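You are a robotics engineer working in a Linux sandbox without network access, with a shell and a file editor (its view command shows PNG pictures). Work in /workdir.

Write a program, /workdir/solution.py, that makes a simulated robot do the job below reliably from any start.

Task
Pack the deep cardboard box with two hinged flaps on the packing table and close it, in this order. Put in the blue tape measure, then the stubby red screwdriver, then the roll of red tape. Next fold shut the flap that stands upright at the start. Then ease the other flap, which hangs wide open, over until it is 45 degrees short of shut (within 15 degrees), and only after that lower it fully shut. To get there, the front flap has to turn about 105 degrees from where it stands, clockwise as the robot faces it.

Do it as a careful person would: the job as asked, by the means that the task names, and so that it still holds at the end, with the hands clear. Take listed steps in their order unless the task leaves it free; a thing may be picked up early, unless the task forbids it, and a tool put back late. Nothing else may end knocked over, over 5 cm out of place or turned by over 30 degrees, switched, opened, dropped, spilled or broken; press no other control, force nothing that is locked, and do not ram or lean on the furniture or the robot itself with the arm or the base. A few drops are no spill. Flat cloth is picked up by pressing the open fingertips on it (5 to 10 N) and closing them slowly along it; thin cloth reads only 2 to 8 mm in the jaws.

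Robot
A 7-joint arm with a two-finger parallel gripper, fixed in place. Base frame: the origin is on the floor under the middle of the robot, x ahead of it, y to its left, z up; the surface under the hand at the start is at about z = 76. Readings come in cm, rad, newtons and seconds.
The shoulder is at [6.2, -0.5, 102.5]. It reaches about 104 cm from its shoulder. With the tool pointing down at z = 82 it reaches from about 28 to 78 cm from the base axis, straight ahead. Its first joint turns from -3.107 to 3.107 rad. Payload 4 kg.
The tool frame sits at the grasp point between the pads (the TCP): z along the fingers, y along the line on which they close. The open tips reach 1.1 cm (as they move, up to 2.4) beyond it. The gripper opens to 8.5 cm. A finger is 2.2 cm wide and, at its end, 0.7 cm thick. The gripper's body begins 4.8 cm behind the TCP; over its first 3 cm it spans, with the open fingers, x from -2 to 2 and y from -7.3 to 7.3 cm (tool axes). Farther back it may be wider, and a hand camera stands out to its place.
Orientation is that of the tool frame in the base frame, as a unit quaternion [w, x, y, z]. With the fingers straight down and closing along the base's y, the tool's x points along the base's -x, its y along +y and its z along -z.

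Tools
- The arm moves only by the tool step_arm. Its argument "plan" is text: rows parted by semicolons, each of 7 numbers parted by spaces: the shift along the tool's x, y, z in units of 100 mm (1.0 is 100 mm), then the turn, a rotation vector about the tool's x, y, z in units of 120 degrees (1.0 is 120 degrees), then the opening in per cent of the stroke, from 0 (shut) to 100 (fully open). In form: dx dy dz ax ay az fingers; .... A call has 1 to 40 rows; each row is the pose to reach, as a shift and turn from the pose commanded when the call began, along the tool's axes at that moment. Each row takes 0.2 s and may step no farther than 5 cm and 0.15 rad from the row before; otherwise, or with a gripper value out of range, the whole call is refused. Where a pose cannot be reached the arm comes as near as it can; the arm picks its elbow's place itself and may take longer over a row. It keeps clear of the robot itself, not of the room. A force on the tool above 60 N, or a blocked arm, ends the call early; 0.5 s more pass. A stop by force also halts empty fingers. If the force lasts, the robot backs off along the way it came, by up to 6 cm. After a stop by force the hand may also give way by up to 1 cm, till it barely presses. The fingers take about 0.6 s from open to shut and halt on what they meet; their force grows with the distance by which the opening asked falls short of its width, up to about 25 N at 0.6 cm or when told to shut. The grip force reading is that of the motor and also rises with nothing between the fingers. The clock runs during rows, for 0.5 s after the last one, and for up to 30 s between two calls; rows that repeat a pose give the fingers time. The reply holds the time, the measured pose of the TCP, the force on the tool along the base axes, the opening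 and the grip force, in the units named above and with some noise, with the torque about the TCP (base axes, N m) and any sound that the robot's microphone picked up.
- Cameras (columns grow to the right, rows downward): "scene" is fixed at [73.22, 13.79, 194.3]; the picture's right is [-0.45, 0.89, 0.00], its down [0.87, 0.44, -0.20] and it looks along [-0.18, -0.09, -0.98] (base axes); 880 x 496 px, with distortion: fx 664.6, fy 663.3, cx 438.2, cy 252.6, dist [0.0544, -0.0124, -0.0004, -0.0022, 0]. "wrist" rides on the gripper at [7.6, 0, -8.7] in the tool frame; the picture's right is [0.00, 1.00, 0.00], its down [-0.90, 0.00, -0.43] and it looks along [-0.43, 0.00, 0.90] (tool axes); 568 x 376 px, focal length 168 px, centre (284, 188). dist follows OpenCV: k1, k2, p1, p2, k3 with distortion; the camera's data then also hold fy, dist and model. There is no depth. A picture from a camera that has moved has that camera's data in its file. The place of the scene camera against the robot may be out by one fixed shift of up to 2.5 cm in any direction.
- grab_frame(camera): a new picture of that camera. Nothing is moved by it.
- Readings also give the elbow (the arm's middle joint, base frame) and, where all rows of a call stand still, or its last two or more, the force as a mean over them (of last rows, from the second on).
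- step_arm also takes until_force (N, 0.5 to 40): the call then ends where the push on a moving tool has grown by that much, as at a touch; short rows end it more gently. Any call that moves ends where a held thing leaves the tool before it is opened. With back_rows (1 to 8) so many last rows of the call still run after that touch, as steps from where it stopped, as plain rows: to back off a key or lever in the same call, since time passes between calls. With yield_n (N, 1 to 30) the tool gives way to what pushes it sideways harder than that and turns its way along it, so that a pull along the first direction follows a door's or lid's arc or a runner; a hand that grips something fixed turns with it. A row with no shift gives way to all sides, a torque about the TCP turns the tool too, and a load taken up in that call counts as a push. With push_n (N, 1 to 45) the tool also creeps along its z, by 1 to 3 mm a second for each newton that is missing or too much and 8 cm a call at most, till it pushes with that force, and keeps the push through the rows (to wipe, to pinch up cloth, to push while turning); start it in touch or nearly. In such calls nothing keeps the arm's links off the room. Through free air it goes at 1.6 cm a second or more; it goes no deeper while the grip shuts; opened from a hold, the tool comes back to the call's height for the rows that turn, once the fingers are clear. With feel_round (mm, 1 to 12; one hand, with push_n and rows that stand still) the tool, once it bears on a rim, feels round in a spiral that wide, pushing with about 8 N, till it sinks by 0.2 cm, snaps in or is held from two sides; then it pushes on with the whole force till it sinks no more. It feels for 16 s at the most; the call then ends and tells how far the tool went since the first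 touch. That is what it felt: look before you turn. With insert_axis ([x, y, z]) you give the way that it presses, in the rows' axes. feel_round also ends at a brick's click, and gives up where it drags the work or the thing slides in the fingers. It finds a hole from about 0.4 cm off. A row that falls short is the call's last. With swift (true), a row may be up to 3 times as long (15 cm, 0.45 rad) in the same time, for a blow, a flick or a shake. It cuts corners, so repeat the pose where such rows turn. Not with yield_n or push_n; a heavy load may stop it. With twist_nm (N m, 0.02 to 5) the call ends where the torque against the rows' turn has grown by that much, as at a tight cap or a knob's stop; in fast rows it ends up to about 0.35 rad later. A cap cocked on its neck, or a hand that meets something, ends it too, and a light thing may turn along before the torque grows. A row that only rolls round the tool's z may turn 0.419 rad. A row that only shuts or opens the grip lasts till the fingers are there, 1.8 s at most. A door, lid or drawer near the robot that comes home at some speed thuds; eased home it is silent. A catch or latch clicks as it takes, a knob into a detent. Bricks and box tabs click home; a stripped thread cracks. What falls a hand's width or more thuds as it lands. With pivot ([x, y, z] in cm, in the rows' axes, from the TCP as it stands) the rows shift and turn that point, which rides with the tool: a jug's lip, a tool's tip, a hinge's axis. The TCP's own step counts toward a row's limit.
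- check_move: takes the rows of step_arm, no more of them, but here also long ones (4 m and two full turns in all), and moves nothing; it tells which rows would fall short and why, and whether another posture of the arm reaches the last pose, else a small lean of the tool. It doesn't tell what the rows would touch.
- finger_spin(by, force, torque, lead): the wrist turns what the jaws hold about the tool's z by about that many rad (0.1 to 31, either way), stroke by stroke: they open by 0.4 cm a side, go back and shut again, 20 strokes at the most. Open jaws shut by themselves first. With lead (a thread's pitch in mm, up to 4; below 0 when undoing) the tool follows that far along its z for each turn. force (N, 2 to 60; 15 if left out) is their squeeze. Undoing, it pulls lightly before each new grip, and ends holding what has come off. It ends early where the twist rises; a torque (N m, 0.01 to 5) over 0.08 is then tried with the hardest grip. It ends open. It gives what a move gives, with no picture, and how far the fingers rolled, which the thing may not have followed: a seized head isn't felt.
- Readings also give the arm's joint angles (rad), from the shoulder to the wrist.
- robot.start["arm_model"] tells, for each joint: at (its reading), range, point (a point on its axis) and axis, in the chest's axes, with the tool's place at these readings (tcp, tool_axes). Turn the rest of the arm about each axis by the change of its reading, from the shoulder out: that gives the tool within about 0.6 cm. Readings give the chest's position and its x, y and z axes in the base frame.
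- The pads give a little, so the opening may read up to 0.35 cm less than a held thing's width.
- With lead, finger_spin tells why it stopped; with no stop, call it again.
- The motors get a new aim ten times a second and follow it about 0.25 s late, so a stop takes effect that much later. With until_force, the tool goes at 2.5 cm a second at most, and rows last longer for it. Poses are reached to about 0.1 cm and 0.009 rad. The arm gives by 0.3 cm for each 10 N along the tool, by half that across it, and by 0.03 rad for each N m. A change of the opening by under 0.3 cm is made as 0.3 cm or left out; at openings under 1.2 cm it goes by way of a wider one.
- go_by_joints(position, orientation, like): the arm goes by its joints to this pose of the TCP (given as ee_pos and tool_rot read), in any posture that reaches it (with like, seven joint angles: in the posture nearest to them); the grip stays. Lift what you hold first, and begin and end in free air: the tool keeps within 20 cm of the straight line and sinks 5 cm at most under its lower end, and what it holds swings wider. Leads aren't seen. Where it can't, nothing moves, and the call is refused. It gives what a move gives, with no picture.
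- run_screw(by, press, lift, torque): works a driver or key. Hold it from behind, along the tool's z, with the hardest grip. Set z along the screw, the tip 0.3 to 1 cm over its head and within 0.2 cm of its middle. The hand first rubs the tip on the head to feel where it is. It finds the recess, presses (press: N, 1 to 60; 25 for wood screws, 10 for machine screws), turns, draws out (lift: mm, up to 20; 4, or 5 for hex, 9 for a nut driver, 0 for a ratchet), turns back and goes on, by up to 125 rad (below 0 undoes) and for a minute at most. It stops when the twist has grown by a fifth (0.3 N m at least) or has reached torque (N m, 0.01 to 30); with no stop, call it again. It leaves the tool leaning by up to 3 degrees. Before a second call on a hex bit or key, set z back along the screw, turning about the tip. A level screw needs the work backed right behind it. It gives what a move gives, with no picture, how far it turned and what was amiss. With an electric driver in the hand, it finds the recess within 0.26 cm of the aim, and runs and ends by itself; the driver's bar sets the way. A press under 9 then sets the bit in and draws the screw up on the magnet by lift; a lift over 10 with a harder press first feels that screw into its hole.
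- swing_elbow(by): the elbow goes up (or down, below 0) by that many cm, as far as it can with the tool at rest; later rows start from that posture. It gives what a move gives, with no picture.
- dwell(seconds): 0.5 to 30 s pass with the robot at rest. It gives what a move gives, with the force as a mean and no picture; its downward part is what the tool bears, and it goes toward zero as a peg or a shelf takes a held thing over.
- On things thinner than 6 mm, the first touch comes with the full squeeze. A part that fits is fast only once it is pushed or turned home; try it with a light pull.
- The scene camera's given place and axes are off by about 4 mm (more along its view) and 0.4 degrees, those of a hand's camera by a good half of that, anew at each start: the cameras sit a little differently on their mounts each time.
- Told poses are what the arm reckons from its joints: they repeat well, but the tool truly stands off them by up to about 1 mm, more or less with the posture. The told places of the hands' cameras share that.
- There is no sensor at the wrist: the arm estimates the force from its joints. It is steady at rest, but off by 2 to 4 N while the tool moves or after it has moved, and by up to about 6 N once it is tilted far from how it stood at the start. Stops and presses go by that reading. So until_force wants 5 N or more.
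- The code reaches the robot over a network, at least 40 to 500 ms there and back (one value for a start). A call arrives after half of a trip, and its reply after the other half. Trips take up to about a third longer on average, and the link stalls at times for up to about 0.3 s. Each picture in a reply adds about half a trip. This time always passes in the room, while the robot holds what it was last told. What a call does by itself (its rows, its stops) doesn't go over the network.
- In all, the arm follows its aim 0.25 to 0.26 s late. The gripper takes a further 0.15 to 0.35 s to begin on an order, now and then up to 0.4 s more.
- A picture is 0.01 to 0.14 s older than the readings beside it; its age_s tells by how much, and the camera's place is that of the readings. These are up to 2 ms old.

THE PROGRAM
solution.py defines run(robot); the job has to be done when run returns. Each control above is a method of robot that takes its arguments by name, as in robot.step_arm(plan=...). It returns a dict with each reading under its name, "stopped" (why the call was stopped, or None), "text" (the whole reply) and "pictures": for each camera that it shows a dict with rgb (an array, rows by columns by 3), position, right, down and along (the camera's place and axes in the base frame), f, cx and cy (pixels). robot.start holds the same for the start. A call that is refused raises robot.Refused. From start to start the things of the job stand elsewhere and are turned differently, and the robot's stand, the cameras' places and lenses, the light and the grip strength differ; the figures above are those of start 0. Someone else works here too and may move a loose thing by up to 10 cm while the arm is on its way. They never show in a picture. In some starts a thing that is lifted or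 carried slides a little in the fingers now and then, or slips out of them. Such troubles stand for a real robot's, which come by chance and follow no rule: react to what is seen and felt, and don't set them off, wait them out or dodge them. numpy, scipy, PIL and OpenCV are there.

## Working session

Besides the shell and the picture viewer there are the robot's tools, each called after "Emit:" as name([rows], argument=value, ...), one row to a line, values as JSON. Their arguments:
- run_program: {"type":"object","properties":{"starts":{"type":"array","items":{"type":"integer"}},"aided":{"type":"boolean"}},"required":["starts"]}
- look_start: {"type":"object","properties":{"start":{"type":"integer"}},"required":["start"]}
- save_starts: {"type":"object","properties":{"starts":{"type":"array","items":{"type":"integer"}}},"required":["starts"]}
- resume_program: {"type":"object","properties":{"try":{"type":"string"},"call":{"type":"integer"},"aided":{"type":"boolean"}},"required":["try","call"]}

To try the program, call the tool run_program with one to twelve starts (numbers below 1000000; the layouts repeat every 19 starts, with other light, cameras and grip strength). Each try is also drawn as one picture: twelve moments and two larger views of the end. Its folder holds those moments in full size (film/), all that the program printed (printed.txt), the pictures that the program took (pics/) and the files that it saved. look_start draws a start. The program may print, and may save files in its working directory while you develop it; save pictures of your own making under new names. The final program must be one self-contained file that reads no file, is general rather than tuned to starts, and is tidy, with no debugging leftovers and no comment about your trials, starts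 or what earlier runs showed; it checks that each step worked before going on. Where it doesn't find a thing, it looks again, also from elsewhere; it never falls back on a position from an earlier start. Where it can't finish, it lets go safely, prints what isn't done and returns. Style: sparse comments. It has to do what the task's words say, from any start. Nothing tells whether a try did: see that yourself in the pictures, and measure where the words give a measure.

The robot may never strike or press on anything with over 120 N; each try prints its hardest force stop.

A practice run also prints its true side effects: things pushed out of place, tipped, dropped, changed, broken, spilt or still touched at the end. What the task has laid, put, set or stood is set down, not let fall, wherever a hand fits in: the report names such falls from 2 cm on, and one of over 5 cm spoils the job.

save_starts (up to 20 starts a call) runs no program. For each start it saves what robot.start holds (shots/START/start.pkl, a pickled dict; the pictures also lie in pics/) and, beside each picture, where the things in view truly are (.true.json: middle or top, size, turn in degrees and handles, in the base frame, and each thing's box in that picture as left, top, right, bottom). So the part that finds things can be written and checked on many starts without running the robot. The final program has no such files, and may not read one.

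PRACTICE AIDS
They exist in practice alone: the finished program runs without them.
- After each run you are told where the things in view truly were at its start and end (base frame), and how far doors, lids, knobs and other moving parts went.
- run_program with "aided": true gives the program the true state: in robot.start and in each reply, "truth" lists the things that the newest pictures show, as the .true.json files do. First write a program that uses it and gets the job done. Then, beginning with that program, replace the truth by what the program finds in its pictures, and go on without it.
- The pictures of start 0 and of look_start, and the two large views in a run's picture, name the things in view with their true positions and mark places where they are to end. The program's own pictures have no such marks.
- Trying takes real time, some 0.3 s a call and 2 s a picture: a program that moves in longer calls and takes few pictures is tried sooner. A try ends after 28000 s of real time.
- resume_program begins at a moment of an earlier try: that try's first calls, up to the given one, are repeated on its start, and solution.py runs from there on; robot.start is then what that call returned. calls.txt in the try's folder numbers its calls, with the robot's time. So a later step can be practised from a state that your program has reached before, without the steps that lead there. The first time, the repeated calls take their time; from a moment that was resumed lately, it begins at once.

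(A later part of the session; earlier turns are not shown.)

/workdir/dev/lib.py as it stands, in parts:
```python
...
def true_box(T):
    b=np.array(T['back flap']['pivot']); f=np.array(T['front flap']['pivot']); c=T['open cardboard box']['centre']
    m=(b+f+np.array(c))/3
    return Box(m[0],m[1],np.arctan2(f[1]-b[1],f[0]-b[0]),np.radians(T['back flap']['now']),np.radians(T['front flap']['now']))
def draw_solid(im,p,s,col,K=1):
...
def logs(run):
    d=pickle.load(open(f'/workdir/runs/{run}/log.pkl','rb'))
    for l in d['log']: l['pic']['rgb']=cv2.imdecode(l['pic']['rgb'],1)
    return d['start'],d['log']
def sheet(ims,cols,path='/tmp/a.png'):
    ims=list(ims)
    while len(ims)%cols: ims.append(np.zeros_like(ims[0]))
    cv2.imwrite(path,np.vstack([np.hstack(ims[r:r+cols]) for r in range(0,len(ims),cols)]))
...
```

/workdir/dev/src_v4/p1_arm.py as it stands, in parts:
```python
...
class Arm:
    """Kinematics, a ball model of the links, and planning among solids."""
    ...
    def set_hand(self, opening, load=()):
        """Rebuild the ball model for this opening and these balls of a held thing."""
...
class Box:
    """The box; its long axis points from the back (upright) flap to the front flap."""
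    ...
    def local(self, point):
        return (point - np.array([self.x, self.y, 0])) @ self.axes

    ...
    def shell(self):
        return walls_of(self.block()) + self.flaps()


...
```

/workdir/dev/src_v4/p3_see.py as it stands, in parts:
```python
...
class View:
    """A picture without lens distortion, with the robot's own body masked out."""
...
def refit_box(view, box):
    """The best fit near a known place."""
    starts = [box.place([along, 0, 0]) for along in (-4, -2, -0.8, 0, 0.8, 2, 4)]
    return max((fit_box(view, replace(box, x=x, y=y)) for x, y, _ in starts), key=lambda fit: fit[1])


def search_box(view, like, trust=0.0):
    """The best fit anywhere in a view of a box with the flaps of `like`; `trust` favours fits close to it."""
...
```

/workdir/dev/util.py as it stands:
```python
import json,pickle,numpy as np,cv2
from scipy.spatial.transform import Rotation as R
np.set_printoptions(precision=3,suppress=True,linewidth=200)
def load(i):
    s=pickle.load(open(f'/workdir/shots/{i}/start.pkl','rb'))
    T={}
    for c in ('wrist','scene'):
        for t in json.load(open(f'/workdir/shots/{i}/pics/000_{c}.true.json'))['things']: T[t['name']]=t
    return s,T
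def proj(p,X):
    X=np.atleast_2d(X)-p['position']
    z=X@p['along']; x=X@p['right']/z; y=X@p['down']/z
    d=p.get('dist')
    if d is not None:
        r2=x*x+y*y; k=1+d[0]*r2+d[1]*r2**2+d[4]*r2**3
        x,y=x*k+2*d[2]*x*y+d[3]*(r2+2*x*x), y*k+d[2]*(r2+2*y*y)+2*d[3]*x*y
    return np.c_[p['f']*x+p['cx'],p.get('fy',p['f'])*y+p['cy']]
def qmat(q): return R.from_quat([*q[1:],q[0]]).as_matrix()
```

```bash
cd /workdir/dev; cat src/p4*.py src/p5*.py
```

```text
# ---------------------------------------------------------------- moving

# The thing in the hand, the tool pose that took it, and the joint path that led out from there.
Hold = namedtuple("Hold", "thing pose path")


class Mover:
    """Sends planned motions to the robot and keeps track of where it is."""

    def __init__(self, robot):
        self.robot = robot
        self.arm = Arm(robot.start)
        self.opening = FULL_OPEN
        self.hold = self.released = None
        self.note(robot.start)

    @property
    def load(self):
        return self.hold.thing.load(*self.hold.pose) if self.hold else ()

    def release(self):
        """Note that the held thing is out of the hand, and the place under where it left."""
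        thing = self.hold.thing.carried(self.hold.pose, (self.tcp, self.tool))
        self.hold, self.released = None, replace(thing, centre=np.r_[thing.centre[:2], TABLE + thing.shape.half[2]])

    def note(self, reply, aim=None):
        """Take in a reply; `aim` is the pose last commanded, if the call was meant to end there."""
        self.stopped = reply["stopped"]
        self.q = np.array(reply["joint angles"])
        self.width = reply["gripper_width"]
        self.tcp, self.tool = tool_pose(reply)
        if self.hold and self.width < 1.2:
            self.release()
        arrived = aim is not None and not self.stopped and "out of reach" not in reply["text"]
        self.aim = aim if arrived else (self.tcp, self.tool)
        return arrived

    def poses(self, path):
        """Tool poses along a joint path."""
        dense = [np.linspace(a, b, int(np.abs(b - a).max() / 0.12) + 2)[1:] for a, b in zip(path, path[1:])]
        now = self.arm.posture(np.vstack([path[0], *dense]))
        return list(zip(now.tcp, now.tool))

    def spaced(self, poses, pace):
        steps, (tcp, tool) = [], self.aim
        for next_tcp, next_tool in poses:
            turn = Rotation.from_matrix(tool.T @ next_tool).as_rotvec()
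            count = int(max(np.linalg.norm(next_tcp - tcp), 25 * np.linalg.norm(turn)) / pace) + 1
            steps += [(tcp + s * (next_tcp - tcp), tool @ Rotation.from_rotvec(s * turn).as_matrix())
                      for s in np.arange(1, count + 1) / count]
            tcp, tool = next_tcp, next_tool
        return steps

    def glide(self, poses, pace=2.0, **options):
        """Take the tool through these poses, `pace` cm a row at most; False if it stopped short."""
        steps = self.spaced(poses, pace)
        for first in range(0, len(steps), 40):
            chunk, (tcp, tool) = steps[first:first + 40], self.aim
            rows = [(*((p - tcp) @ tool / 10), *Rotation.from_matrix(tool.T @ m).as_rotvec(degrees=True) / 120,
                     100 * self.opening / FULL_OPEN) for p, m in chunk]
            plan = ";".join(" ".join(f"{value:.5f}" for value in row) for row in rows)
            if not self.note(self.robot.step_arm(plan=plan, **options), chunk[-1]):
                return False
        return True

    def nearest(self, poses):
        return int(np.argmin([np.linalg.norm(tcp - self.tcp) for tcp, _ in poses]))

    def feel(self, poses, force, pace=1.5):
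        """Glide until something is met. The force reading wanders, so a touch has to repeat to count."""
        steps, touch, hold = self.spaced(poses, pace), None, self.hold
        while not self.glide(steps, 1.1 * pace, until_force=force):
            again = touch is not None and np.linalg.norm(self.tcp - touch) < 0.6
            if again or not self.stopped or self.hold is not hold:
                return False
            touch = self.tcp
            steps = steps[max(self.nearest(steps) - 1 - int(0.7 / pace), 0):]
            self.glide(steps[:1])
        return True

    def follow(self, poses, goal=-1):
        """Join a path at its nearest pose and follow it, forth or back, to the pose with this index."""
        goal %= len(poses)
        for _ in range(3):
            here = self.nearest(poses)
            if self.glide(poses[here:goal + 1] or poses[goal:here + 1][::-1]):
                return
        raise Trouble("the hand is stuck")

        self.opening = float(np.clip(opening, 0, FULL_OPEN))
        self.glide([self.aim] * 3)

    def hop(self, q, splits=2):
        """Go straight in joint space; what that refuses is done in tool steps."""
        now = self.arm.posture(q)
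        x, y, z, w = Rotation.from_matrix(now.tool).as_quat()
        try:
            reply = self.robot.go_by_joints(position=now.tcp.tolist(), orientation=[w, x, y, z], like=q.tolist())
        except self.robot.Refused:
            if splits:
                return self.hop((self.q + q) / 2, splits - 1) and self.hop(q, splits - 1)
            return self.glide(self.poses([self.q, q]), 1.5)
        return self.note(reply, (now.tcp, now.tool))

    def travel(self, goal, solids, margin=3.0):
        """Go to a posture through free air; False if no way is found or the arm is stopped."""
        self.arm.set_hand(self.width, self.load)
        route = self.arm.route(self.q, goal, solids, margin)
        if route is None:
            return False
        for a, b in zip(route, route[1:]):
            count = int((np.abs(b - a) / [0.8, 0.6, 0.8, 0.6, 1.2, 0.9, 2.0]).max()) + 1
            for q in np.linspace(a, b, count + 1)[1:]:
                if not self.hop(q):
                    return False
        return True


# ---------------------------------------------------------------- the job

def first_path(paths):
    return next((path for path in paths if path is not None), None)


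def first_plan(plan, *args):
    """The planners start from random postures, so a failure is worth a second and third go."""
    return first_path(plan(*args) for _ in range(3))


class Job(Mover):
    SEARCH_SPOTS = [np.array([x, y, TABLE]) for x, y in ((45, 0), (40, 35), (40, -35), (70, 25), (70, -25),
                                                         (15, 55), (15, -55))]

    def __init__(self, robot):
        super().__init__(robot)
        self.box, self.tray = Box(60.0, 0.0, 0.0), []
        self.scene_shift = np.zeros(3)
        self.things, self.doubted = {}, None

    # Looking

    def picture(self, camera="wrist"):
        return self.robot.grab_frame(camera=camera)["pictures"][camera]

    def look(self, camera="wrist"):
        self.arm.set_hand(self.width, self.load)
        if camera == "scene":
            return View(self.picture(camera), self.arm, self.q, 2.5, self.scene_shift)
        return View(self.picture(), self.arm, self.q)

    def clutter(self, but=None):
        return STAND + self.tray + [thing.solid() for name, thing in self.things.items() if name != but]

    def fixtures(self, but=None):
        return self.clutter(but) + [self.box.block(), *self.box.flaps()]

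    def room(self):
        return self.fixtures() + [table_top(raised=8)]

    def hover(self, target, height, solids):
        """Bring the hand's camera over a point."""
        eye = np.r_[target[:2] - 10 * unit(target[:2]), height]
        self.arm.set_hand(self.width, self.load)
        return any(self.travel(q, solids) for q in plan_view(self.arm, target, eye, solids))

    def find_box(self, box, strength=1.0, trust=0.25):
        """Measure the box from above, starting from a guess of that strength. Returns the view of it."""
        anywhere = STAND + [table_top((UPPER_ARM,), RIM + FLAP_LENGTH - TABLE)]
        spots = cycle(self.SEARCH_SPOTS)
        for _ in range(10):
            if strength < BOX_SHOWS:
                self.hover(next(spots), RIM + 45, anywhere)
                box, strength = max((search_box(self.look(camera), self.box, trust) for camera in ("scene", "wrist")),
                                    key=lambda fit: fit[1])
                continue
            self.box = box
            self.hover(box.place([0, 0, RIM]), RIM + 36, self.room() + [box.flap(FRONT, box.back)])
            view = self.look()
            box, strength = search_box(view, box, trust)
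            if strength >= BOX_SHOWS and box.lies_like(self.box, 8, np.pi):
                self.box = box
                return view
        raise Trouble("the box was not found")

    def survey(self):
        """Find the box, the tray and the things. The box also tells the scene camera's offset."""
        wrist = self.find_box(*search_box(self.look("scene"), self.box), trust=0.0)
        scene = self.look("scene")
        seen, strength = refit_box(scene, self.box)
        if strength >= BOX_SHOWS and seen.lies_like(self.box, 4.5, 0.2):
            self.scene_shift = np.array([self.box.x - seen.x, self.box.y - seen.y, 0])
            scene.eye = scene.eye + self.scene_shift
        self.tray = search_tray([scene, wrist], self.box)
        for item in ITEMS:
            self.spot(item, wrist)
            self.spot(item, scene)

    def refit_tray(self):
        """Correct the place of a known tray from a closer view."""
        seen = search_tray([self.look()], self.box)
        shifts = [new.centre - old.centre for new, old in zip(seen, self.tray)]
        if shifts and np.linalg.norm(np.mean(shifts, 0)) < 7:
            self.tray = seen

    def spot(self, item, view):
        """Look for an item outside the box and remember where it lies."""
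        thing = search_thing(view, item.shapes, self.box.shell() + self.tray, lambda at: ~self.box.holds(at))
        if thing:
            self.things[item.name] = thing
        return thing

    def spot_all(self, item):
        """Look for an item and for those that come after it. Returns the first."""
        view = self.look()
        return [self.spot(other, view) for other in ITEMS[ITEMS.index(item):]][0]

    def spot_in_box(self, item):
        """It is dark in the box, so a poorer match will do at the place where the item was let go."""
        def expected(at):
            return self.box.holds(at) & (np.linalg.norm(at - self.released.grip, axis=-1) < 4)

        search = partial(search_thing, self.look(), item.shapes, self.box.shell())
        thing = search(expected, slack=0.2) or search(self.box.holds, slack=0.03)
        if thing:
            self.things[item.name] = thing
        return thing

    def search_in_box(self, item):
        return any(self.hover(self.box.place([along, 0, TABLE]), RIM + 18, self.room()) and self.spot_in_box(item)
                   for along in (0, -12, 12))

    def sightings(self, item):
        """Look for an item from here, then from over the places where it may be. A far sighting may be false."""
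        last = self.things.pop(item.name, None)
        places = ([last.centre] if last else []) + [self.box.place([0, 0, TABLE])] + self.SEARCH_SPOTS
        for place in [None] + places:
            if place is None or self.hover(place, RIM + 25, self.room()):
                for view in (self.look("scene"), self.look()):
                    if self.spot(item, view):
                        yield self.things[item.name]
                        self.things.pop(item.name, None)

    # Packing

    def way_to(self, item, thing, loosely=False, start=None):
        return first_plan(plan_grasp, self.arm, thing.loosely() if loosely else thing, self.fixtures(item.name), start)

    def way_in(self, item):
        """Where the floor of the box is just out of reach, the path ends a little over it."""
        return first_path(plan_set_down(self.arm, self.box, self.hold.thing.shape, self.load, self.hold.pose[1][2],
                                        self.clutter(), item.slot, short) for short in (0.5, 0.5, 0.5, 2.0, 3.3, 4.5))

    def approach(self, item, thing, path, loosely=False):
        """Bring the open fingers round a thing. Returns the path back out, or None, and the thing as last seen."""
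        self.set_grip(FULL_OPEN if loosely else thing.shape.opening)
        if not self.travel(path[-1], self.room()):
            return None, None
        seen = self.spot_all(item)
        path = self.way_to(item, seen, loosely, path[None, :1]) if seen and seen.lies_like(thing, 3.0, 0.3) else None
        if path is None:
            return None, seen
        way_out = self.poses(path)
        if self.feel(way_out[::-1], 10) and self.between_fingers(seen):
            return path, seen
        self.follow(way_out)
        return None, self.spot_all(item)

    def between_fingers(self, thing):
        """Whether a thing is still there. One that was doubted and then seen unmoved from above is believed."""
        seen, match = fit_thing(self.look(), thing.shape, thing.grip, [thing.yaw], self.box.shell())
        if match > thing.shape.least_match - 0.05 and seen.lies_like(thing, 1.0, 0.2):
            return True
        doubted, self.doubted = self.doubted, thing
        return bool(doubted) and doubted.lies_like(thing, 0.6, 0.2)

    def make_room(self, item, thing):
        """Where no grasp fits, look closer; if the thing is still hemmed in, draw it clear along the table."""
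        self.hover(thing.centre, RIM, self.room())
        self.refit_tray()
        thing = self.spot_all(item)
        if not thing or self.way_to(item, thing) is not None:
            return thing
        path = self.way_to(item, thing, loosely=True)
        if path is not None:
            path, thing = self.approach(item, thing, path, loosely=True)
        if path is None:
            return thing
        self.set_grip(0)
        tcp, tool = self.aim
        self.arm.set_hand(self.width, thing.load(tcp, tool))
        shifts = 7 * hoops(2, [(0, 1)])
        gaps = self.arm.gaps(self.arm.balls(self.arm.posture(self.q)) + shifts[:, None], self.fixtures(item.name))
        self.feel([(tcp + shifts[np.exp(-gaps / 2).sum(1).argmin()], tool)], 10, pace=0.6)
        self.set_grip(FULL_OPEN)
        self.follow([(at + self.tcp - tcp, axes) for at, axes in self.poses(path)])
        return self.spot_all(item)

    def grasp(self, item, thing):
        """Take hold of a thing. Returns the path into the box, or None, and the thing as last seen."""
        way_out = self.way_to(item, thing)
        if way_out is None:
            return None, self.make_room(item, thing)
        way_out, thing = self.approach(item, thing, way_out)
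        if way_out is None:
            return None, thing
        self.set_grip(0)
        if abs(self.width - thing.shape.width) < 0.6:
            self.hold = Hold(self.things.pop(item.name), (self.tcp, self.tool), way_out)
            path = self.way_in(item)
            if path is not None:
                return path, thing
        self.hold = None
        self.set_grip(thing.shape.opening)
        self.follow(self.poses(way_out))
        return None, self.spot_all(item)

    def lift(self):
        """Lift the load; False if it fell or slid in the fingers."""
        hold, q, before = self.hold, self.q, self.picture()
        self.follow(self.poses(hold.path))
        after = {**before, "rgb": self.picture()["rgb"]}  # as if the hand had not moved
        self.arm.set_hand(self.width)
        low, high = (depth_in_hand(View(p, self.arm, q), hold.thing, hold.pose[1][:, 2]) for p in (before, after))
        return bool(self.hold) and high - low < 0.5 + 0.2 * hold.thing.shape.half[2]

    def carry(self, goal):
        """Take the load to a posture; False if it did not get there."""
        for solids, margin in ((self.room() + [self.box.over_front_flap()], 5.0), (self.room(), 3.0)):
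            if self.hold and self.travel(goal, solids, margin):
                return bool(self.hold)
        return False

    def set_down(self, way_out):
        """Lower the load along a path until it bears, and let go if that is about where it should."""
        tcp, tool = way_out[0]
        low = [pose for pose in way_out if pose[0][2] < tcp[2] + 4]
        if self.feel(way_out[len(low):][::-1], 15) and self.hold:
            self.feel(low[::-1] + [(tcp - 1.5 * UP, tool)], 6, pace=0.3)
        if self.hold and self.tcp[2] - tcp[2] < max(3.5, 2 * self.hold.thing.shape.half[2]):
            self.release()
            self.set_grip(self.width + 1.2)

    def put_in(self, item, path):
        """Carry the load to the box, see that the box is still there, and set it down; True if it is seen inside."""
        if not self.carry(path[-1]):
            return False
        box, strength = refit_box(self.look(), self.box)
        if strength < BOX_SHOWS or not box.lies_like(self.box, 1.5, 0.05):
            self.find_box(self.box)
            path = self.way_in(item) if self.hold else None
            if path is None or not self.carry(path[-1]):
                return False
        way_out = self.poses(path)
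        self.set_down(way_out)
        inside = not self.hold and self.box.holds(self.released.centre)
        if inside:
            self.follow(way_out, int(0.4 * len(way_out)))
        seen = inside and self.spot_in_box(item)
        self.follow(way_out)
        return inside and bool(seen or self.search_in_box(item))

    def let_go(self):
        """Put back what the hand still holds."""
        if self.hold:
            path = self.hold.path
            if self.carry(path[-1]):
                self.set_down(self.poses(path))
                self.follow(self.poses(path))

    def pack(self, item):
        thing = self.released = None
        sightings = self.sightings(item)
        for _ in range(30):
            thing = thing or next(sightings, None)
            if not thing:
                if self.released and (self.search_in_box(item) or self.box.holds(self.released.centre)):
                    print(f"The {item.name} left the hand over the box and is nowhere outside it.")
                    return
                raise Trouble(f"the {item.name} was not found")
            path, thing = self.grasp(item, thing)
            if path is not None:
                if self.lift() and self.put_in(item, path):
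                    return
                self.let_go()
                if self.hold:
                    break
                self.things[item.name], thing, sightings = self.released, None, self.sightings(item)
        raise Trouble(f"the {item.name} could not be put in the box")

    # Closing

    def measure_flap(self, end):
        views = [self.look(), self.find_box(self.box), self.look("scene")]
        angle = flap_angle(views, self.box, end)
        self.box = self.box.with_angle(end, angle)
        return angle

    def fold(self, end, degrees, tolerance):
        """Push a flap over to an angle, slowly at the end, and see that it stays there."""
        goal = np.radians(degrees)
        self.set_grip(0)
        for _ in range(4):
            first = self.box.angle(end)
            path = first_plan(plan_push, self.arm, self.box, end, first + 0.05, goal, self.clutter())
            if path is not None and self.travel(path[0], self.room()):
                if self.glide(self.poses(path[:-3]), 1.2) and self.glide(self.poses(path[-4:-2]), 0.15):
                    self.box = self.box.with_angle(end, goal)
                    self.follow(self.poses(path[-3:]))
                else:
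                    self.glide([(self.tcp + 8 * UP, self.tool)])
            left = np.degrees(self.measure_flap(end)) - degrees
            if left < -tolerance:
                print(f"The flap sank {-left:.0f} degrees past where it was pushed.")
            if left < tolerance:
                return
        raise Trouble("the flap would not stay where it was pushed")


def run(robot):
    job = Job(robot)
    steps = [("find the box", job.survey),
             *[(f"put in the {item.name}", partial(job.pack, item)) for item in ITEMS],
             ("shut the upright flap", partial(job.fold, BACK, 0, 5)),
             ("ease the other flap to 45 degrees", partial(job.fold, FRONT, 45, 10)),
             ("shut the other flap", partial(job.fold, FRONT, 0, 5))]
    for count, (_, step) in enumerate(steps):
        try:
            step()
        except (Trouble, robot.Refused) as trouble:
            print(f"Stopped: {trouble}. Not done: {', '.join(name for name, _ in steps[count:])}.")
            with suppress(Trouble, robot.Refused):
                job.let_go()
            return
    print("The box is packed and shut.")
```

```bash
cd /workdir/dev; cat src/p2*.py; cat devlog.py; cat lib.py; head -30 ../runs/035_start136/dev.txt; ls ../runs/035_start136/pics | head
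```

```text
# ---------------------------------------------------------------- things and motion plans

RED, DARK, BLUE, METAL, HOLE, AROUND = range(6)


def hoops(axis, sections, centre=(0, 0, 0), count=20):
    """Points on circles round an axis; each section is (place along the axis, radius)."""
    turn = np.arange(count) * 2 * np.pi / count
    points = np.vstack([columns(at, r * np.cos(turn), r * np.sin(turn)) for at, r in sections])
    return np.roll(points, axis, axis=1) + centre


def prism(outline, half_width):
    return np.array([(x, y, z) for x, z in outline for y in (-half_width, half_width)])


def ring_of_balls(axis, radius, size):
    return np.c_[hoops(axis, [(0, radius)], count=8), np.full(8, size)]


@dataclass(frozen=True, eq=False)
class Shape:
    """A thing in one resting pose. The jaws lie along its x and close along its y."""
    half: np.ndarray
    balls: np.ndarray
    looks: list  # convex parts as (colour, points); the first colour is the one to search for
    least_match: float
    width: float
    opening: float
    tips: float  # height of the fingertips in the grasp
    leans: tuple  # tolerable lean of the hand about y and about x
    grip: float = 0.0  # x of the place to hold
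    ways: int = 1  # from how many directions it can be gripped; 0 for any
    leeway: float = 0.8  # how far the grasp must keep from other things

    def rolled(self, degrees, **grasp):
        """The same thing, tipped over about its x."""
        turn = Rotation.from_euler("x", degrees, degrees=True).as_matrix().T
        return replace(self, half=np.abs(self.half @ turn), balls=np.c_[self.balls[:, :3] @ turn, self.balls[:, 3]],
                       looks=[(colour, points @ turn) for colour, points in self.looks], **grasp)


MEASURE = Shape(
    np.array([3.6, 1.6, 3.35]), ring_of_balls(1, 1.75, 1.6),
    [(DARK, np.vstack([hoops(1, [(-1.75, 2.65), (-1.4, 3.1), (1.4, 3.1), (1.75, 2.65)], (-0.25, 0, 0.1)),
                       prism([(-3.4, -3.3), (3.3, -3.3), (3.3, 0.5)], 1.25)])),
     (BLUE, prism([(1.45, 3.15), (1.45, 2.8), (2.55, 2.1), (2.55, 2.5)], 0.58)),
     *[(BLUE, hoops(1, [(y, 2.5)], (-0.25, 0, -0.1))) for y in (-1.75, 1.75)]],
    least_match=0.68, width=3.2, opening=6.0, tips=0.9, leans=(0.45, 0.22))
DRIVER = Shape(
    np.array([4.75, 1.8, 1.65]),
    np.array([[-3.1, 0, 0, 1.65], [-1.4, 0, 0, 1.65], [1.5, 0, 0, 0.6], [4.3, 0, 0, 0.45]]),
    [(RED, hoops(0, [(-4.55, 0.7), (-4.3, 1.35), (-3.55, 1.72)])),
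     (DARK, hoops(0, [(-3.55, 1.7), (-2.6, 1.55), (-0.7, 1.1)])),
     (RED, hoops(0, [(-0.7, 1.18), (0.45, 1.18)])),
     (METAL, hoops(0, [(0.45, 0.2), (4.6, 0.15)], count=6))],
    least_match=0.66, width=3.4, opening=6.2, tips=0.35, leans=(0.35, 0.12), grip=-2.3)
ROLL = Shape(
    np.array([3.1, 3.1, 0.95]), ring_of_balls(2, 2.15, 0.95),
    [(RED, hoops(2, [(-0.95, 3.0), (0.95, 3.0)])), *[(HOLE, hoops(2, [(z, 1.9)])) for z in (-0.95, 0.95)]],
    least_match=0.75, width=6.2, opening=8.5, tips=0.25, leans=(0.25, 0.04), ways=0)
FLAT_MEASURES = [MEASURE.rolled(turn, least_match=0.74, width=6.8, opening=8.5, tips=0.35, leans=(0.3, 0.06), ways=2)
                 for turn in (-90, 90)]
STANDING_ROLL = ROLL.rolled(90, least_match=0.83, width=1.9, opening=5.5, tips=1.0, leans=(0.45, 0.22), ways=1)

# What to pack, in order: its name, the ways it may lie, and where along the box it goes.
Item = namedtuple("Item", "name shapes slot")
ITEMS = [Item("tape measure", [MEASURE, *FLAT_MEASURES], -11.0),
         Item("screwdriver", [DRIVER], 11.0),
         Item("roll of tape", [ROLL, STANDING_ROLL], 0.0)]


@dataclass(frozen=True, eq=False)
class Thing:
    shape: Shape
    centre: np.ndarray
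    yaw: float

    @property
    def axes(self):
        return level_axes(self.yaw)

    @property
    def grip(self):
        return self.centre + self.shape.grip * self.axes[:, 0]

    def solid(self):
        return Solid(self.centre, self.axes, self.shape.half)

    def lies_like(self, other, far, turn):
        """Whether the same grasp takes both."""
        return (self.shape.width == other.shape.width and np.linalg.norm(self.grip - other.grip) < far
                and abs(self.askew(other.yaw)) < turn)

    def askew(self, yaw):
        """About how far jaws that lie at this yaw are turned from a way to grip it."""
        return np.sin(self.shape.ways * (yaw - self.yaw)) / max(self.shape.ways, 1)

    def points(self):
        return self.centre + self.shape.balls[:, :3] @ self.axes.T

    def load(self, tcp, tool):
        """Its balls in the frame of a tool that holds it."""
        return np.c_[(self.points() - tcp) @ tool, self.shape.balls[:, 3]]

    def carried(self, old, new):
        """The thing after the tool that holds it has gone from one pose to another."""
        turn = new[1] @ old[1].T
        x, y, _ = turn @ self.axes[:, 0]
        return Thing(self.shape, new[0] + turn @ (self.centre - old[0]), np.arctan2(y, x))

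    def loosely(self):
        """The thing, to be pinched from any side: enough to slide it, not to carry it."""
        shape = replace(self.shape, ways=0, opening=FULL_OPEN, width=6.0, tips=1.2, leans=(0.35, 0.05), leeway=0.3)
        return replace(self, shape=shape)


def soft_abs(x):
    return np.sqrt(x * x + 0.001)


def best_path(arm, paths, cost, task, solids, least=0.3, limits=(1.5, 1.5, 1.5)):
    """The cheapest path that keeps `least` clear and whose first task terms keep within their limits, or None."""
    now = arm.posture(paths)
    exact = (np.abs(task(now.tcp, now.tool)[..., :len(limits)]) < limits).all((1, 2))
    good = exact & (arm.clearance(paths, solids).min(1) >= least)
    return paths[np.argmin(np.where(good, cost, np.inf))] if good.any() else None


def plan_grasp(arm, thing, solids, start=None):
    """A path from the grasp back out to free air; `start` is a grasp posture to adjust, instead of a new one."""
    shape, grip = thing.shape, thing.grip
    floor = thing.centre[2] - shape.half[2]
    solids = solids + [table_top((FINGER, TIP))]
    arm.set_hand(shape.opening)

    def stage(share):
        back = share * np.array([0, 2.5, 5, 8, 11]) if share else np.zeros(1)

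        def task(tcp, tool):
            x, y, z = np.moveaxis(tool, -1, 0)
            tips = tcp + (tip_depth(shape.width) + back[:, None]) * z
            sunk = 1.1 * soft_abs(x[..., 2]) + (shape.width / 2 + 0.7) * soft_abs(y[..., 2]) - 0.12
            aside = tips - (grip[2] - floor - shape.tips) * z - grip
            askew = thing.askew(np.arctan2(-y[..., 0], y[..., 1]))
            return columns(8 * aside[..., 0], 8 * aside[..., 1], 8 * (tips[..., 2] - sunk - floor - shape.tips),
                           30 * askew, x[..., 2] / shape.leans[0], y[..., 2] / shape.leans[1],
                           10 * np.maximum(z[..., 2] + 0.6, 0))
        return task, solids

    least = shape.leeway / 2
    if start is None:
        least, start = shape.leeway, arm.postures_for(*stage(0), grip, keep=5)
    return best_path(arm, *arm.grow(start, 5, stage), *stage(1), least, (1.5, 1.5, 1.5, 5.0, 2.5, 2.5))


def plan_set_down(arm, box, shape, load, up, solids, slot, short):
    """A path from `short` over the box's floor out over its rim, for a load whose `up` is given in the tool frame."""
    solids = solids + box.shell() + [table_top((FINGER, TIP, LOAD))]
    arm.set_hand(shape.width + 1.0, load)
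    lowest = np.vstack([load, [(x, y * (shape.width / 2 + 0.7), tip_depth(shape.width), 0)
                               for x in (-1.1, 1.1) for y in (-1, 1)]])
    middle = load[:, :3].mean(0)

    def stage(share):
        rise = share * np.array([0, 2, 4.5, 7, 10, 13, 16, 19, 22, 25, 28, 31]) if share else np.zeros(1)
        first = rise == 0

        def task(tcp, tool):
            heights = tcp[..., 2, None] + tool[..., 2, :] @ lowest[:, :3].T - lowest[:, 3]
            at, lean = box.local(tcp + tool @ middle), tool @ up
            sunk = np.maximum(RIM - tcp[..., 2], 0) / np.maximum(-tool[..., 2, 2], 0.5)
            neck = box.local(tcp - sunk[..., None] * tool[..., 2])
            return columns(6 * (heights.min(-1) - TABLE - WALL - short - rise),
                           4 * beyond(at[..., 0], -15, 15), 4 * beyond(at[..., 1], -6.5, 6.5),
                           4 * beyond(neck[..., 0], -15, 15), 4 * beyond(neck[..., 1], -5.5, 5.5),
                           first * 0.25 * (at[..., 0] - slot), first * 5 * lean[..., 0], first * 5 * lean[..., 1],
                           10 * np.maximum(tool[..., 2, 2] + 0.6, 0))
        return task, solids

    paths, _ = arm.grow(arm.postures_for(*stage(0), box.place([slot, 0, 0]), keep=5), 12, stage)
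    loose, bottom = stage(1)[0], arm.posture(paths[:, :1]).tcp

    def straight(tcp, tool):
        """The first centimetres run along the fingers, so that they slide off the load without pushing it."""
        aside = np.einsum("...i,...ij->...j", tcp - bottom, tool)[..., :2]
        return np.concatenate([loose(tcp, tool), 4 * aside * (np.arange(12) < 3)[:, None]], -1)

    return best_path(arm, *arm.optimise(paths, straight, solids), loose, solids, least=0.0)


def plan_push(arm, box, end, first, last, solids):
    """A path on which the shut fingers push a flap from one angle to another, with two knots to lead in and out.

    The tips press on the outer face; where that is out of reach, the fingers hook over the flap's edge.
    """
    count = int(abs(first - last) / 0.17) + 2
    angles = np.r_[first, first, np.linspace(first, last, count), last, last]
    off = np.r_[2.5, 2, np.zeros(count), 2, 2.5]
    back = np.r_[5, np.zeros(count + 2), 5]
    solids = solids + [box.block((FINGER, TIP)), box.flap(-end, spare=(FINGER, TIP)), table_top(raised=8)]
    arm.set_hand(0)

    def stage(seed, share):
        knots = slice(None) if share else slice(1)
        angle = seed + share * (angles[knots] - seed)
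        hinge, axes = box.flap_frame(end, angle)

        def task(tcp, tool):
            tip = tcp + (tip_depth(0) + share * back[knots, None]) * tool[..., 2]
            tip = np.einsum("...ni,nij->...nj", tip - hinge, axes)
            side_x, side_y, way = np.einsum("...nik,nij->k...nj", tool, axes)
            hook = np.clip(way[..., 2], 0, 0.8)
            flank = (1.1 * soft_abs(side_x[..., 2]) + 0.7 * soft_abs(side_y[..., 2])) / (1 - hook ** 2)
            inset = columns(FLAP_LENGTH - tip[..., 0], BOX_HALF[1] - tip[..., 1], BOX_HALF[1] + tip[..., 1])
            inward = columns(-way[..., 0], -way[..., 1], way[..., 1])
            overhang = (inset / np.maximum(inward, 0.1)).min(-1)
            return columns(8 * (tip[..., 2] - hook * overhang - flank - WALL / 2 - share * off[knots]),
                           8 * beyond(tip[..., 0], 12.0, FLAP_LENGTH - 2.4 + 1.3 * hook),
                           8 * beyond(tip[..., 1], -8.0 - 1.3 * hook, 8.0 + 1.3 * hook),
                           0.4 * (tip[..., 0] - FLAP_LENGTH + 2.6), 0.5 * beyond(tip[..., 1], -6.5, 6.5),
                           2.0 * np.maximum(way[..., 2] + 0.3, 0), 20 * np.maximum(way[..., 2] - 0.65, 0))
        return task, solids + [box.flap(end, angle, (FINGER, TIP))]

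    grown = [arm.grow(arm.postures_for(*stage(seed, 0), box.flap(end, seed).centre, keep=6),
                      len(angles), partial(stage, seed)) for seed in (first, (first + last) / 2)]
    return best_path(arm, *map(np.concatenate, zip(*grown)), *stage(first, 1))


def plan_view(arm, target, eye, solids):
    """Postures in which the hand's camera looks at `target` from near `eye`."""
    def task(tcp, tool):
        camera = tcp + tool @ CAMERA_AT
        sight = unit(target - camera) - tool @ unit(np.array([-0.1, 0, 1.0]))
        return np.concatenate([12 * sight, 0.4 * (camera - eye)], -1)

    return arm.postures_for(task, solids, eye, keep=3, margin=7.0, seeds=12)[:, 0]




# ---- development only
import pickle, time, traceback
_out=[]
def say(*a): _out.append(' '.join(str(x) for x in a))
class Spy:
    def __init__(s,robot):
        s._r=robot; s.start=robot.start; s.Refused=robot.Refused; s.log=[]; s.last=robot.start; s.truth={}; s.n=0; s.tag=''
        s._t(robot.start)
    def _t(s,r):
        for t in r.get('truth') or []: s.truth[t['name']]=t
    def __getattr__(s,name):
        f=getattr(s._r,name)
        def g(**k):
            s.n+=1
            try: r=f(**k)
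            except s.Refused as e:
                say('  #%d %s REFUSED %s'%(s.n,name,e)); raise
            s._t(r)
            if name=='grab_frame':
                p=dict(r['pictures'][k['camera']]); p['rgb']=cv2.imencode('.png',p['rgb'],[cv2.IMWRITE_PNG_COMPRESSION,1])[1]
                s.log.append(dict(n=s.n,tag=s.tag,cam=k['camera'],pic=p,state={a:s.last[a] for a in ('ee_pos','tool_rot','joint angles','gripper_width')},truth=dict(s.truth),fresh=[t['name'] for t in r.get('truth') or []]))
                say('  #%d picture %s %s'%(s.n,k['camera'],s.tag))
            elif 'ee_pos' in r:
                extra=[l[:200] for l in r['text'].split('\n') if not l.startswith(('time_s','ee_pos','tool_rot','wrist_f','moment','gripper','chest','elbow','joint','mean f','truth'))]
                dq=' dq %.2f'%np.abs(np.array(r['joint angles'])-k['like']).max() if 'like' in k else ''
                if 'like' in k and np.abs(np.array(r['joint angles'])-k['like']).max()>0.15:
                    A=Arm(s.start); qa=np.array(r['joint angles']); qb=np.array(k['like'])
                    dq+=' geo %.1f q6 %.2f d%s'%(np.linalg.norm(A.balls(A.posture(qa))-A.balls(A.posture(qb)),axis=1).max(),qa[5],(qa-qb).round(1))
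                say('  #%d %s%s t%.1f %s F%s w%.2f g%.0f%s %s%s'%(s.n,name[:4],k.get('until_force',''),r['time_s'],r['ee_pos'],r['wrist_force'],r['gripper_width'],r['gripper_force'],dq,'STOP[%s] '%r['stopped'] if r['stopped'] else '',' | '.join(extra)[:260]))
                s.last=r
            return r
        return g
    def save(s):
        pickle.dump(dict(start=dict(s.start),log=s.log),open('log.pkl','wb')); open('dev.txt','w').write('\n'.join(_out)+'\n')
def true_box(T):
    b=np.array(T['back flap']['pivot']); f=np.array(T['front flap']['pivot']); c=T['open cardboard box']['centre']
    m=(b+f+np.array(c))/3
    return Box(m[0],m[1],np.arctan2(f[1]-b[1],f[0]-b[0]),np.radians(T['back flap']['now']),np.radians(T['front flap']['now']))
_NAMES={'tape measure':'tape measure','screwdriver':'stubby screwdriver','roll of tape':'insulating tape'}
_run=run
def run(robot):
    spy=Spy(robot); G=globals()
    def wrap(owner,name,after,tag=False):
        f=getattr(owner,name) if owner else G[name]
        def g(*a,**k):
            old=spy.tag
            if tag: spy.tag=name+(':'+a[1].name.split()[-1] if len(a)>1 and hasattr(a[1],'name') else ''); say('>',spy.tag,*([a[1:]] if name=='fold' else []))
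            r=f(*a,**k); spy.tag=old
            try:
                m=after(r,*a,**k)
                if m is not None: say(name,m)
            except Exception as e: say(name,'log error',repr(e))
            return r
        if owner: setattr(owner,name,g)
        else: G[name]=g
    def boxerr(b):
        if 'back flap' not in spy.truth: return '%.1f %.1f %.2f'%(b.x,b.y,b.yaw)
        t=true_box(spy.truth); return 'err %s %.1fdeg'%(t.local(np.array([b.x,b.y,0]))[:2].round(2),np.degrees(np.angle(np.exp(1j*(b.yaw-t.yaw)))))
    def spot(r,job,item,view=None):
        t=spy.truth.get(_NAMES[item.name]); tr='true %s tilt %s'%(t['centre'],t['tilt']) if t else ''
        if r is None: return item.name+' NONE '+tr
        e='err %.2f %.0fdeg'%(np.linalg.norm((r.centre-t['centre'])[:2]),0 if not r.shape.ways else np.degrees(np.angle(np.exp(1j*(r.yaw-np.radians(t['yaw'])))))) if t else r.centre.round(1)
        return '%s s%d m%.2f %s %s'%(item.name,item.shapes.index(r.shape),Patch(view or _last[0],r.centre,job.box.shell()).match(r),e,tr)
    wrap(None,'search_box',lambda r,*a:'%.2f %s'%(r[1],boxerr(r[0])))
    wrap(None,'search_tray',lambda r,*a:np.mean([w.centre for w in r],0).round() if r else 'none')
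    wrap(None,'best_path',lambda r,arm,paths,cost,task,solids,*a,**k:'FAILED' if r is None else 'gap %.2f'%arm.clearance(r,solids).min())
    wrap(None,'flap_angle',lambda r,v,b,e:'%.0f true %s'%(np.degrees(r),[spy.truth[n]['now'] for n in('back flap','front flap') if n in spy.truth]))
    wrap(Job,'spot',spot); wrap(Job,'spot_in_box',spot); _last=[None]
    wrap(Job,'look',lambda r,*a:_last.__setitem__(0,r))
    wrap(None,'refit_box',lambda r,*a:'%.2f %s'%(r[1],boxerr(r[0])) if spy.tag.startswith('put_in') else None)
    wrap(None,'fit_thing',lambda r,v,sh,sp,yaws,so:'at grasp m%.2f moved %.2f'%(r[1],np.linalg.norm(r[0].grip-sp)) if len(yaws)==1 else None)
    wrap(Job,'survey',lambda r,j:'%s shift %s'%(boxerr(j.box),j.scene_shift.round(1)),True)
    wrap(Mover,'travel',lambda r,j,g,s,*m:'FAILED' if not r else 'dev %.2f'%np.abs(j.q-g).max() if np.abs(j.q-g).max()>.08 else None)
    wrap(Job,'put_in',lambda r,*a:r,True); wrap(Job,'search_in_box',lambda r,*a:r,True); wrap(Job,'lift',lambda r,*a:r,True); wrap(None,'depth_in_hand',lambda r,*a:'%.1f'%r)
    for n in ('approach','grasp','let_go','pack','fold','measure_flap','set_down','make_room','find_box'): wrap(Job,n,lambda *a,**k:None,True)
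    t0=time.process_time()
    try: _run(spy)
    except Exception: say(traceback.format_exc()); raise
    finally:
        spy.save(); print('calls',spy.n,'cpu %.0f'%(time.process_time()-t0),'stops',sum('STOP[' in l and 'step6' not in l for l in _out),'approaches',sum(l.startswith('> approach') for l in _out),'pushes',sum(l.startswith('> measure_flap') for l in _out))
import glob
from util import *
for f in sorted(glob.glob('/workdir/dev/src/p*.py')): exec(compile(open(f).read(),f,'exec'))
def true_box(T):
    b=np.array(T['back flap']['pivot']); f=np.array(T['front flap']['pivot']); c=T['open cardboard box']['centre']
    m=(b+f+np.array(c))/3
    return Box(m[0],m[1],np.arctan2(f[1]-b[1],f[0]-b[0]),np.radians(T['back flap']['now']),np.radians(T['front flap']['now']))
def draw_solid(im,p,s,col,K=1):
    import itertools
    C=np.array(list(itertools.product((-1,1),repeat=3)))
    X=s.centre+(C*s.half)@s.axes.T
    for a in range(8):
        for b in range(a):
            if (C[a]!=C[b]).sum()==1:
                L=np.linspace(X[a],X[b],12); L=L[(L-p['position'])@p['along']>2]
                if len(L)>1: cv2.polylines(im,[np.int32(((proj(p,L)+.5)*K-.5)*16)],False,col,1,cv2.LINE_AA,4)
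def draw_arm(im,p,arm,q,K=1):
    B=arm.balls(arm.posture(np.array(q))); uv=(proj(p,B)+.5)*K-.5; z=(B-p['position'])@p['along']
    m=np.zeros(im.shape[:2],np.uint8)
    for c,r,zz in zip(uv,arm.radius,z):
        if zz>3: cv2.circle(m,tuple(np.int32(c*16)),int(r*p['f']/zz*K*16),255,-1,8,4)
    cv2.drawContours(im,cv2.findContours(m,cv2.RETR_LIST,cv2.CHAIN_APPROX_NONE)[0],-1,(0,255,0),1)
def true_things(T):
    out=[]
    for n,sh in (('tape measure',MEASURE),('stubby screwdriver',DRIVER),('insulating tape',ROLL)):
        out.append(Thing(sh,np.r_[T[n]['centre'][:2],TABLE+sh.half[2]],np.radians(T[n]['yaw'])))
    return out
def logs(run):
    d=pickle.load(open(f'/workdir/runs/{run}/log.pkl','rb'))
    for l in d['log']: l['pic']['rgb']=cv2.imdecode(l['pic']['rgb'],1)
    return d['start'],d['log']
def sheet(ims,cols,path='/tmp/a.png'):
    ims=list(ims)
    while len(ims)%cols: ims.append(np.zeros_like(ims[0]))
    cv2.imwrite(path,np.vstack([np.hstack(ims[r:r+cols]) for r in range(0,len(ims),cols)]))
def lab(im,t):
    im=np.ascontiguousarray(im); cv2.putText(im,str(t),(4,16),0,.55,(0,255,255),1,cv2.LINE_AA); return im
> survey
  #1 picture scene survey
search_box 0.57 err [-1.74 -1.69] -0.0deg
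> find_box
  #2 go_b t6.5 [49.08, 16.8, 125.5] F[1.5, -0.2, 0.2] w8.51 g0 dq 0.01 
  #3 go_b t10.9 [56.61, 8.37, 128.15] F[1.5, 0.3, 2.6] w8.51 g0 dq 0.03 
  #4 picture wrist find_box
search_box 0.63 err [-7.97  0.42] 179.9deg
  #5 picture scene survey
search_tray [61. 55. 80.]
spot tape measure s0 m0.81 err 0.14 -10deg true [47.8, 12.1, 79.3] tilt 1
spot tape measure NONE true [47.8, 12.1, 79.3] tilt 1
spot screwdriver NONE true [33.0, -10.9, 77.6] tilt 0
spot screwdriver s0 m0.70 err 1.81 0deg true [33.0, -10.9, 77.6] tilt 0
spot roll of tape s0 m0.90 err 0.22 0deg true [44.0, -8.5, 76.9] tilt 0
spot roll of tape s0 m0.89 err 1.79 0deg true [44.0, -8.5, 76.9] tilt 0
survey err [-7.97  0.42] 179.9deg shift [0. 0. 0.]
> pack:measure
  #6 picture scene pack:measure
  #7 picture wrist pack:measure
spot tape measure NONE true [47.8, 12.1, 79.3] tilt 1
spot tape measure s0 m0.81 err 0.14 -10deg true [47.8, 12.1, 79.3] tilt 1
> grasp:measure
best_path gap 3.25
> approach:measure
  #8 step t24.0 [56.61, 8.37, 128.15] F[1.6, 0.4, 2.7] w5.99 g0 
  #9 go_b t25.7 [54.71, 13.14, 112.54] F[1.0, -1.1, 0.5] w5.99 g0 dq 0.01 
  #10 go_b t27.3 [49.8, 16.7, 101.6] F[0.3, -1.0, 0.2] w5.99 g0 dq 0.00 
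  #11 go_b t29.2 [47.29, 12.0, 90.32] F[0.6, 0.0, 0.0] w5.99 g0 dq 0.01 
  #12 picture wrist approach:measure
000_scene.json
000_scene.png
000_wrist.json
000_wrist.png
001_scene.json
001_scene.png
005_wrist.json
005_wrist.png
006_scene.json
006_scene.png
```

```bash
cd /workdir/dev; export OMP_NUM_THREADS=1; cat > t_136.py <<'E'
from lib import *
st,L=logs('035_start136')
arm=Arm(st)
ims=[]
for l in L[:2]:
    T=l['truth']; tb=true_box(T)
    arm.set_hand(l['state']['gripper_width'])
    q=np.array(l['state']['joint angles'])
    v=View(l['pic'],arm,q,2.5 if l['cam']=='scene' else .3)
    for name,b in (('true',tb),('flip',replace(tb,yaw=tb.yaw+np.pi))):
        r=refit_box(v,replace(b,back=np.radians(90),front=np.radians(150))); print(l['cam'],name,'%.2f'%r[1],tb.local(np.array([r[0].x,r[0].y,0])).round(1))
    r=search_box(v,Box(60.,0.,0.)); print('search','%.2f'%r[1],tb.local(np.array([r[0].x,r[0].y,0])).round(1),np.degrees(r[0].yaw-tb.yaw))
    if l['cam']=='wrist':
        for b,c in ((None,None),(tb,(0,255,0)),(r[0],(0,0,255))):
            im=cv2.resize(l['pic']['rgb'][...,::-1],None,fx=1.6,fy=1.6)
            if b: 
                for s in b.shell(): draw_solid(im,l['pic'],s,c,1.6)
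            ims.append(im)
sheet(ims,2)
E
python t_136.py
```

```text
scene true 0.56 [-1.7 -1.7  0. ]
scene flip 0.40 [-1.8 -1.7  0. ]
search 0.57 [-1.7 -1.7  0. ] 359.9672538520665
wrist true 0.57 [2.1 0.4 0. ]
wrist flip 0.58 [1.  0.5 0. ]
search 0.63 [-8.   0.4  0. ] 179.86175244940773
```

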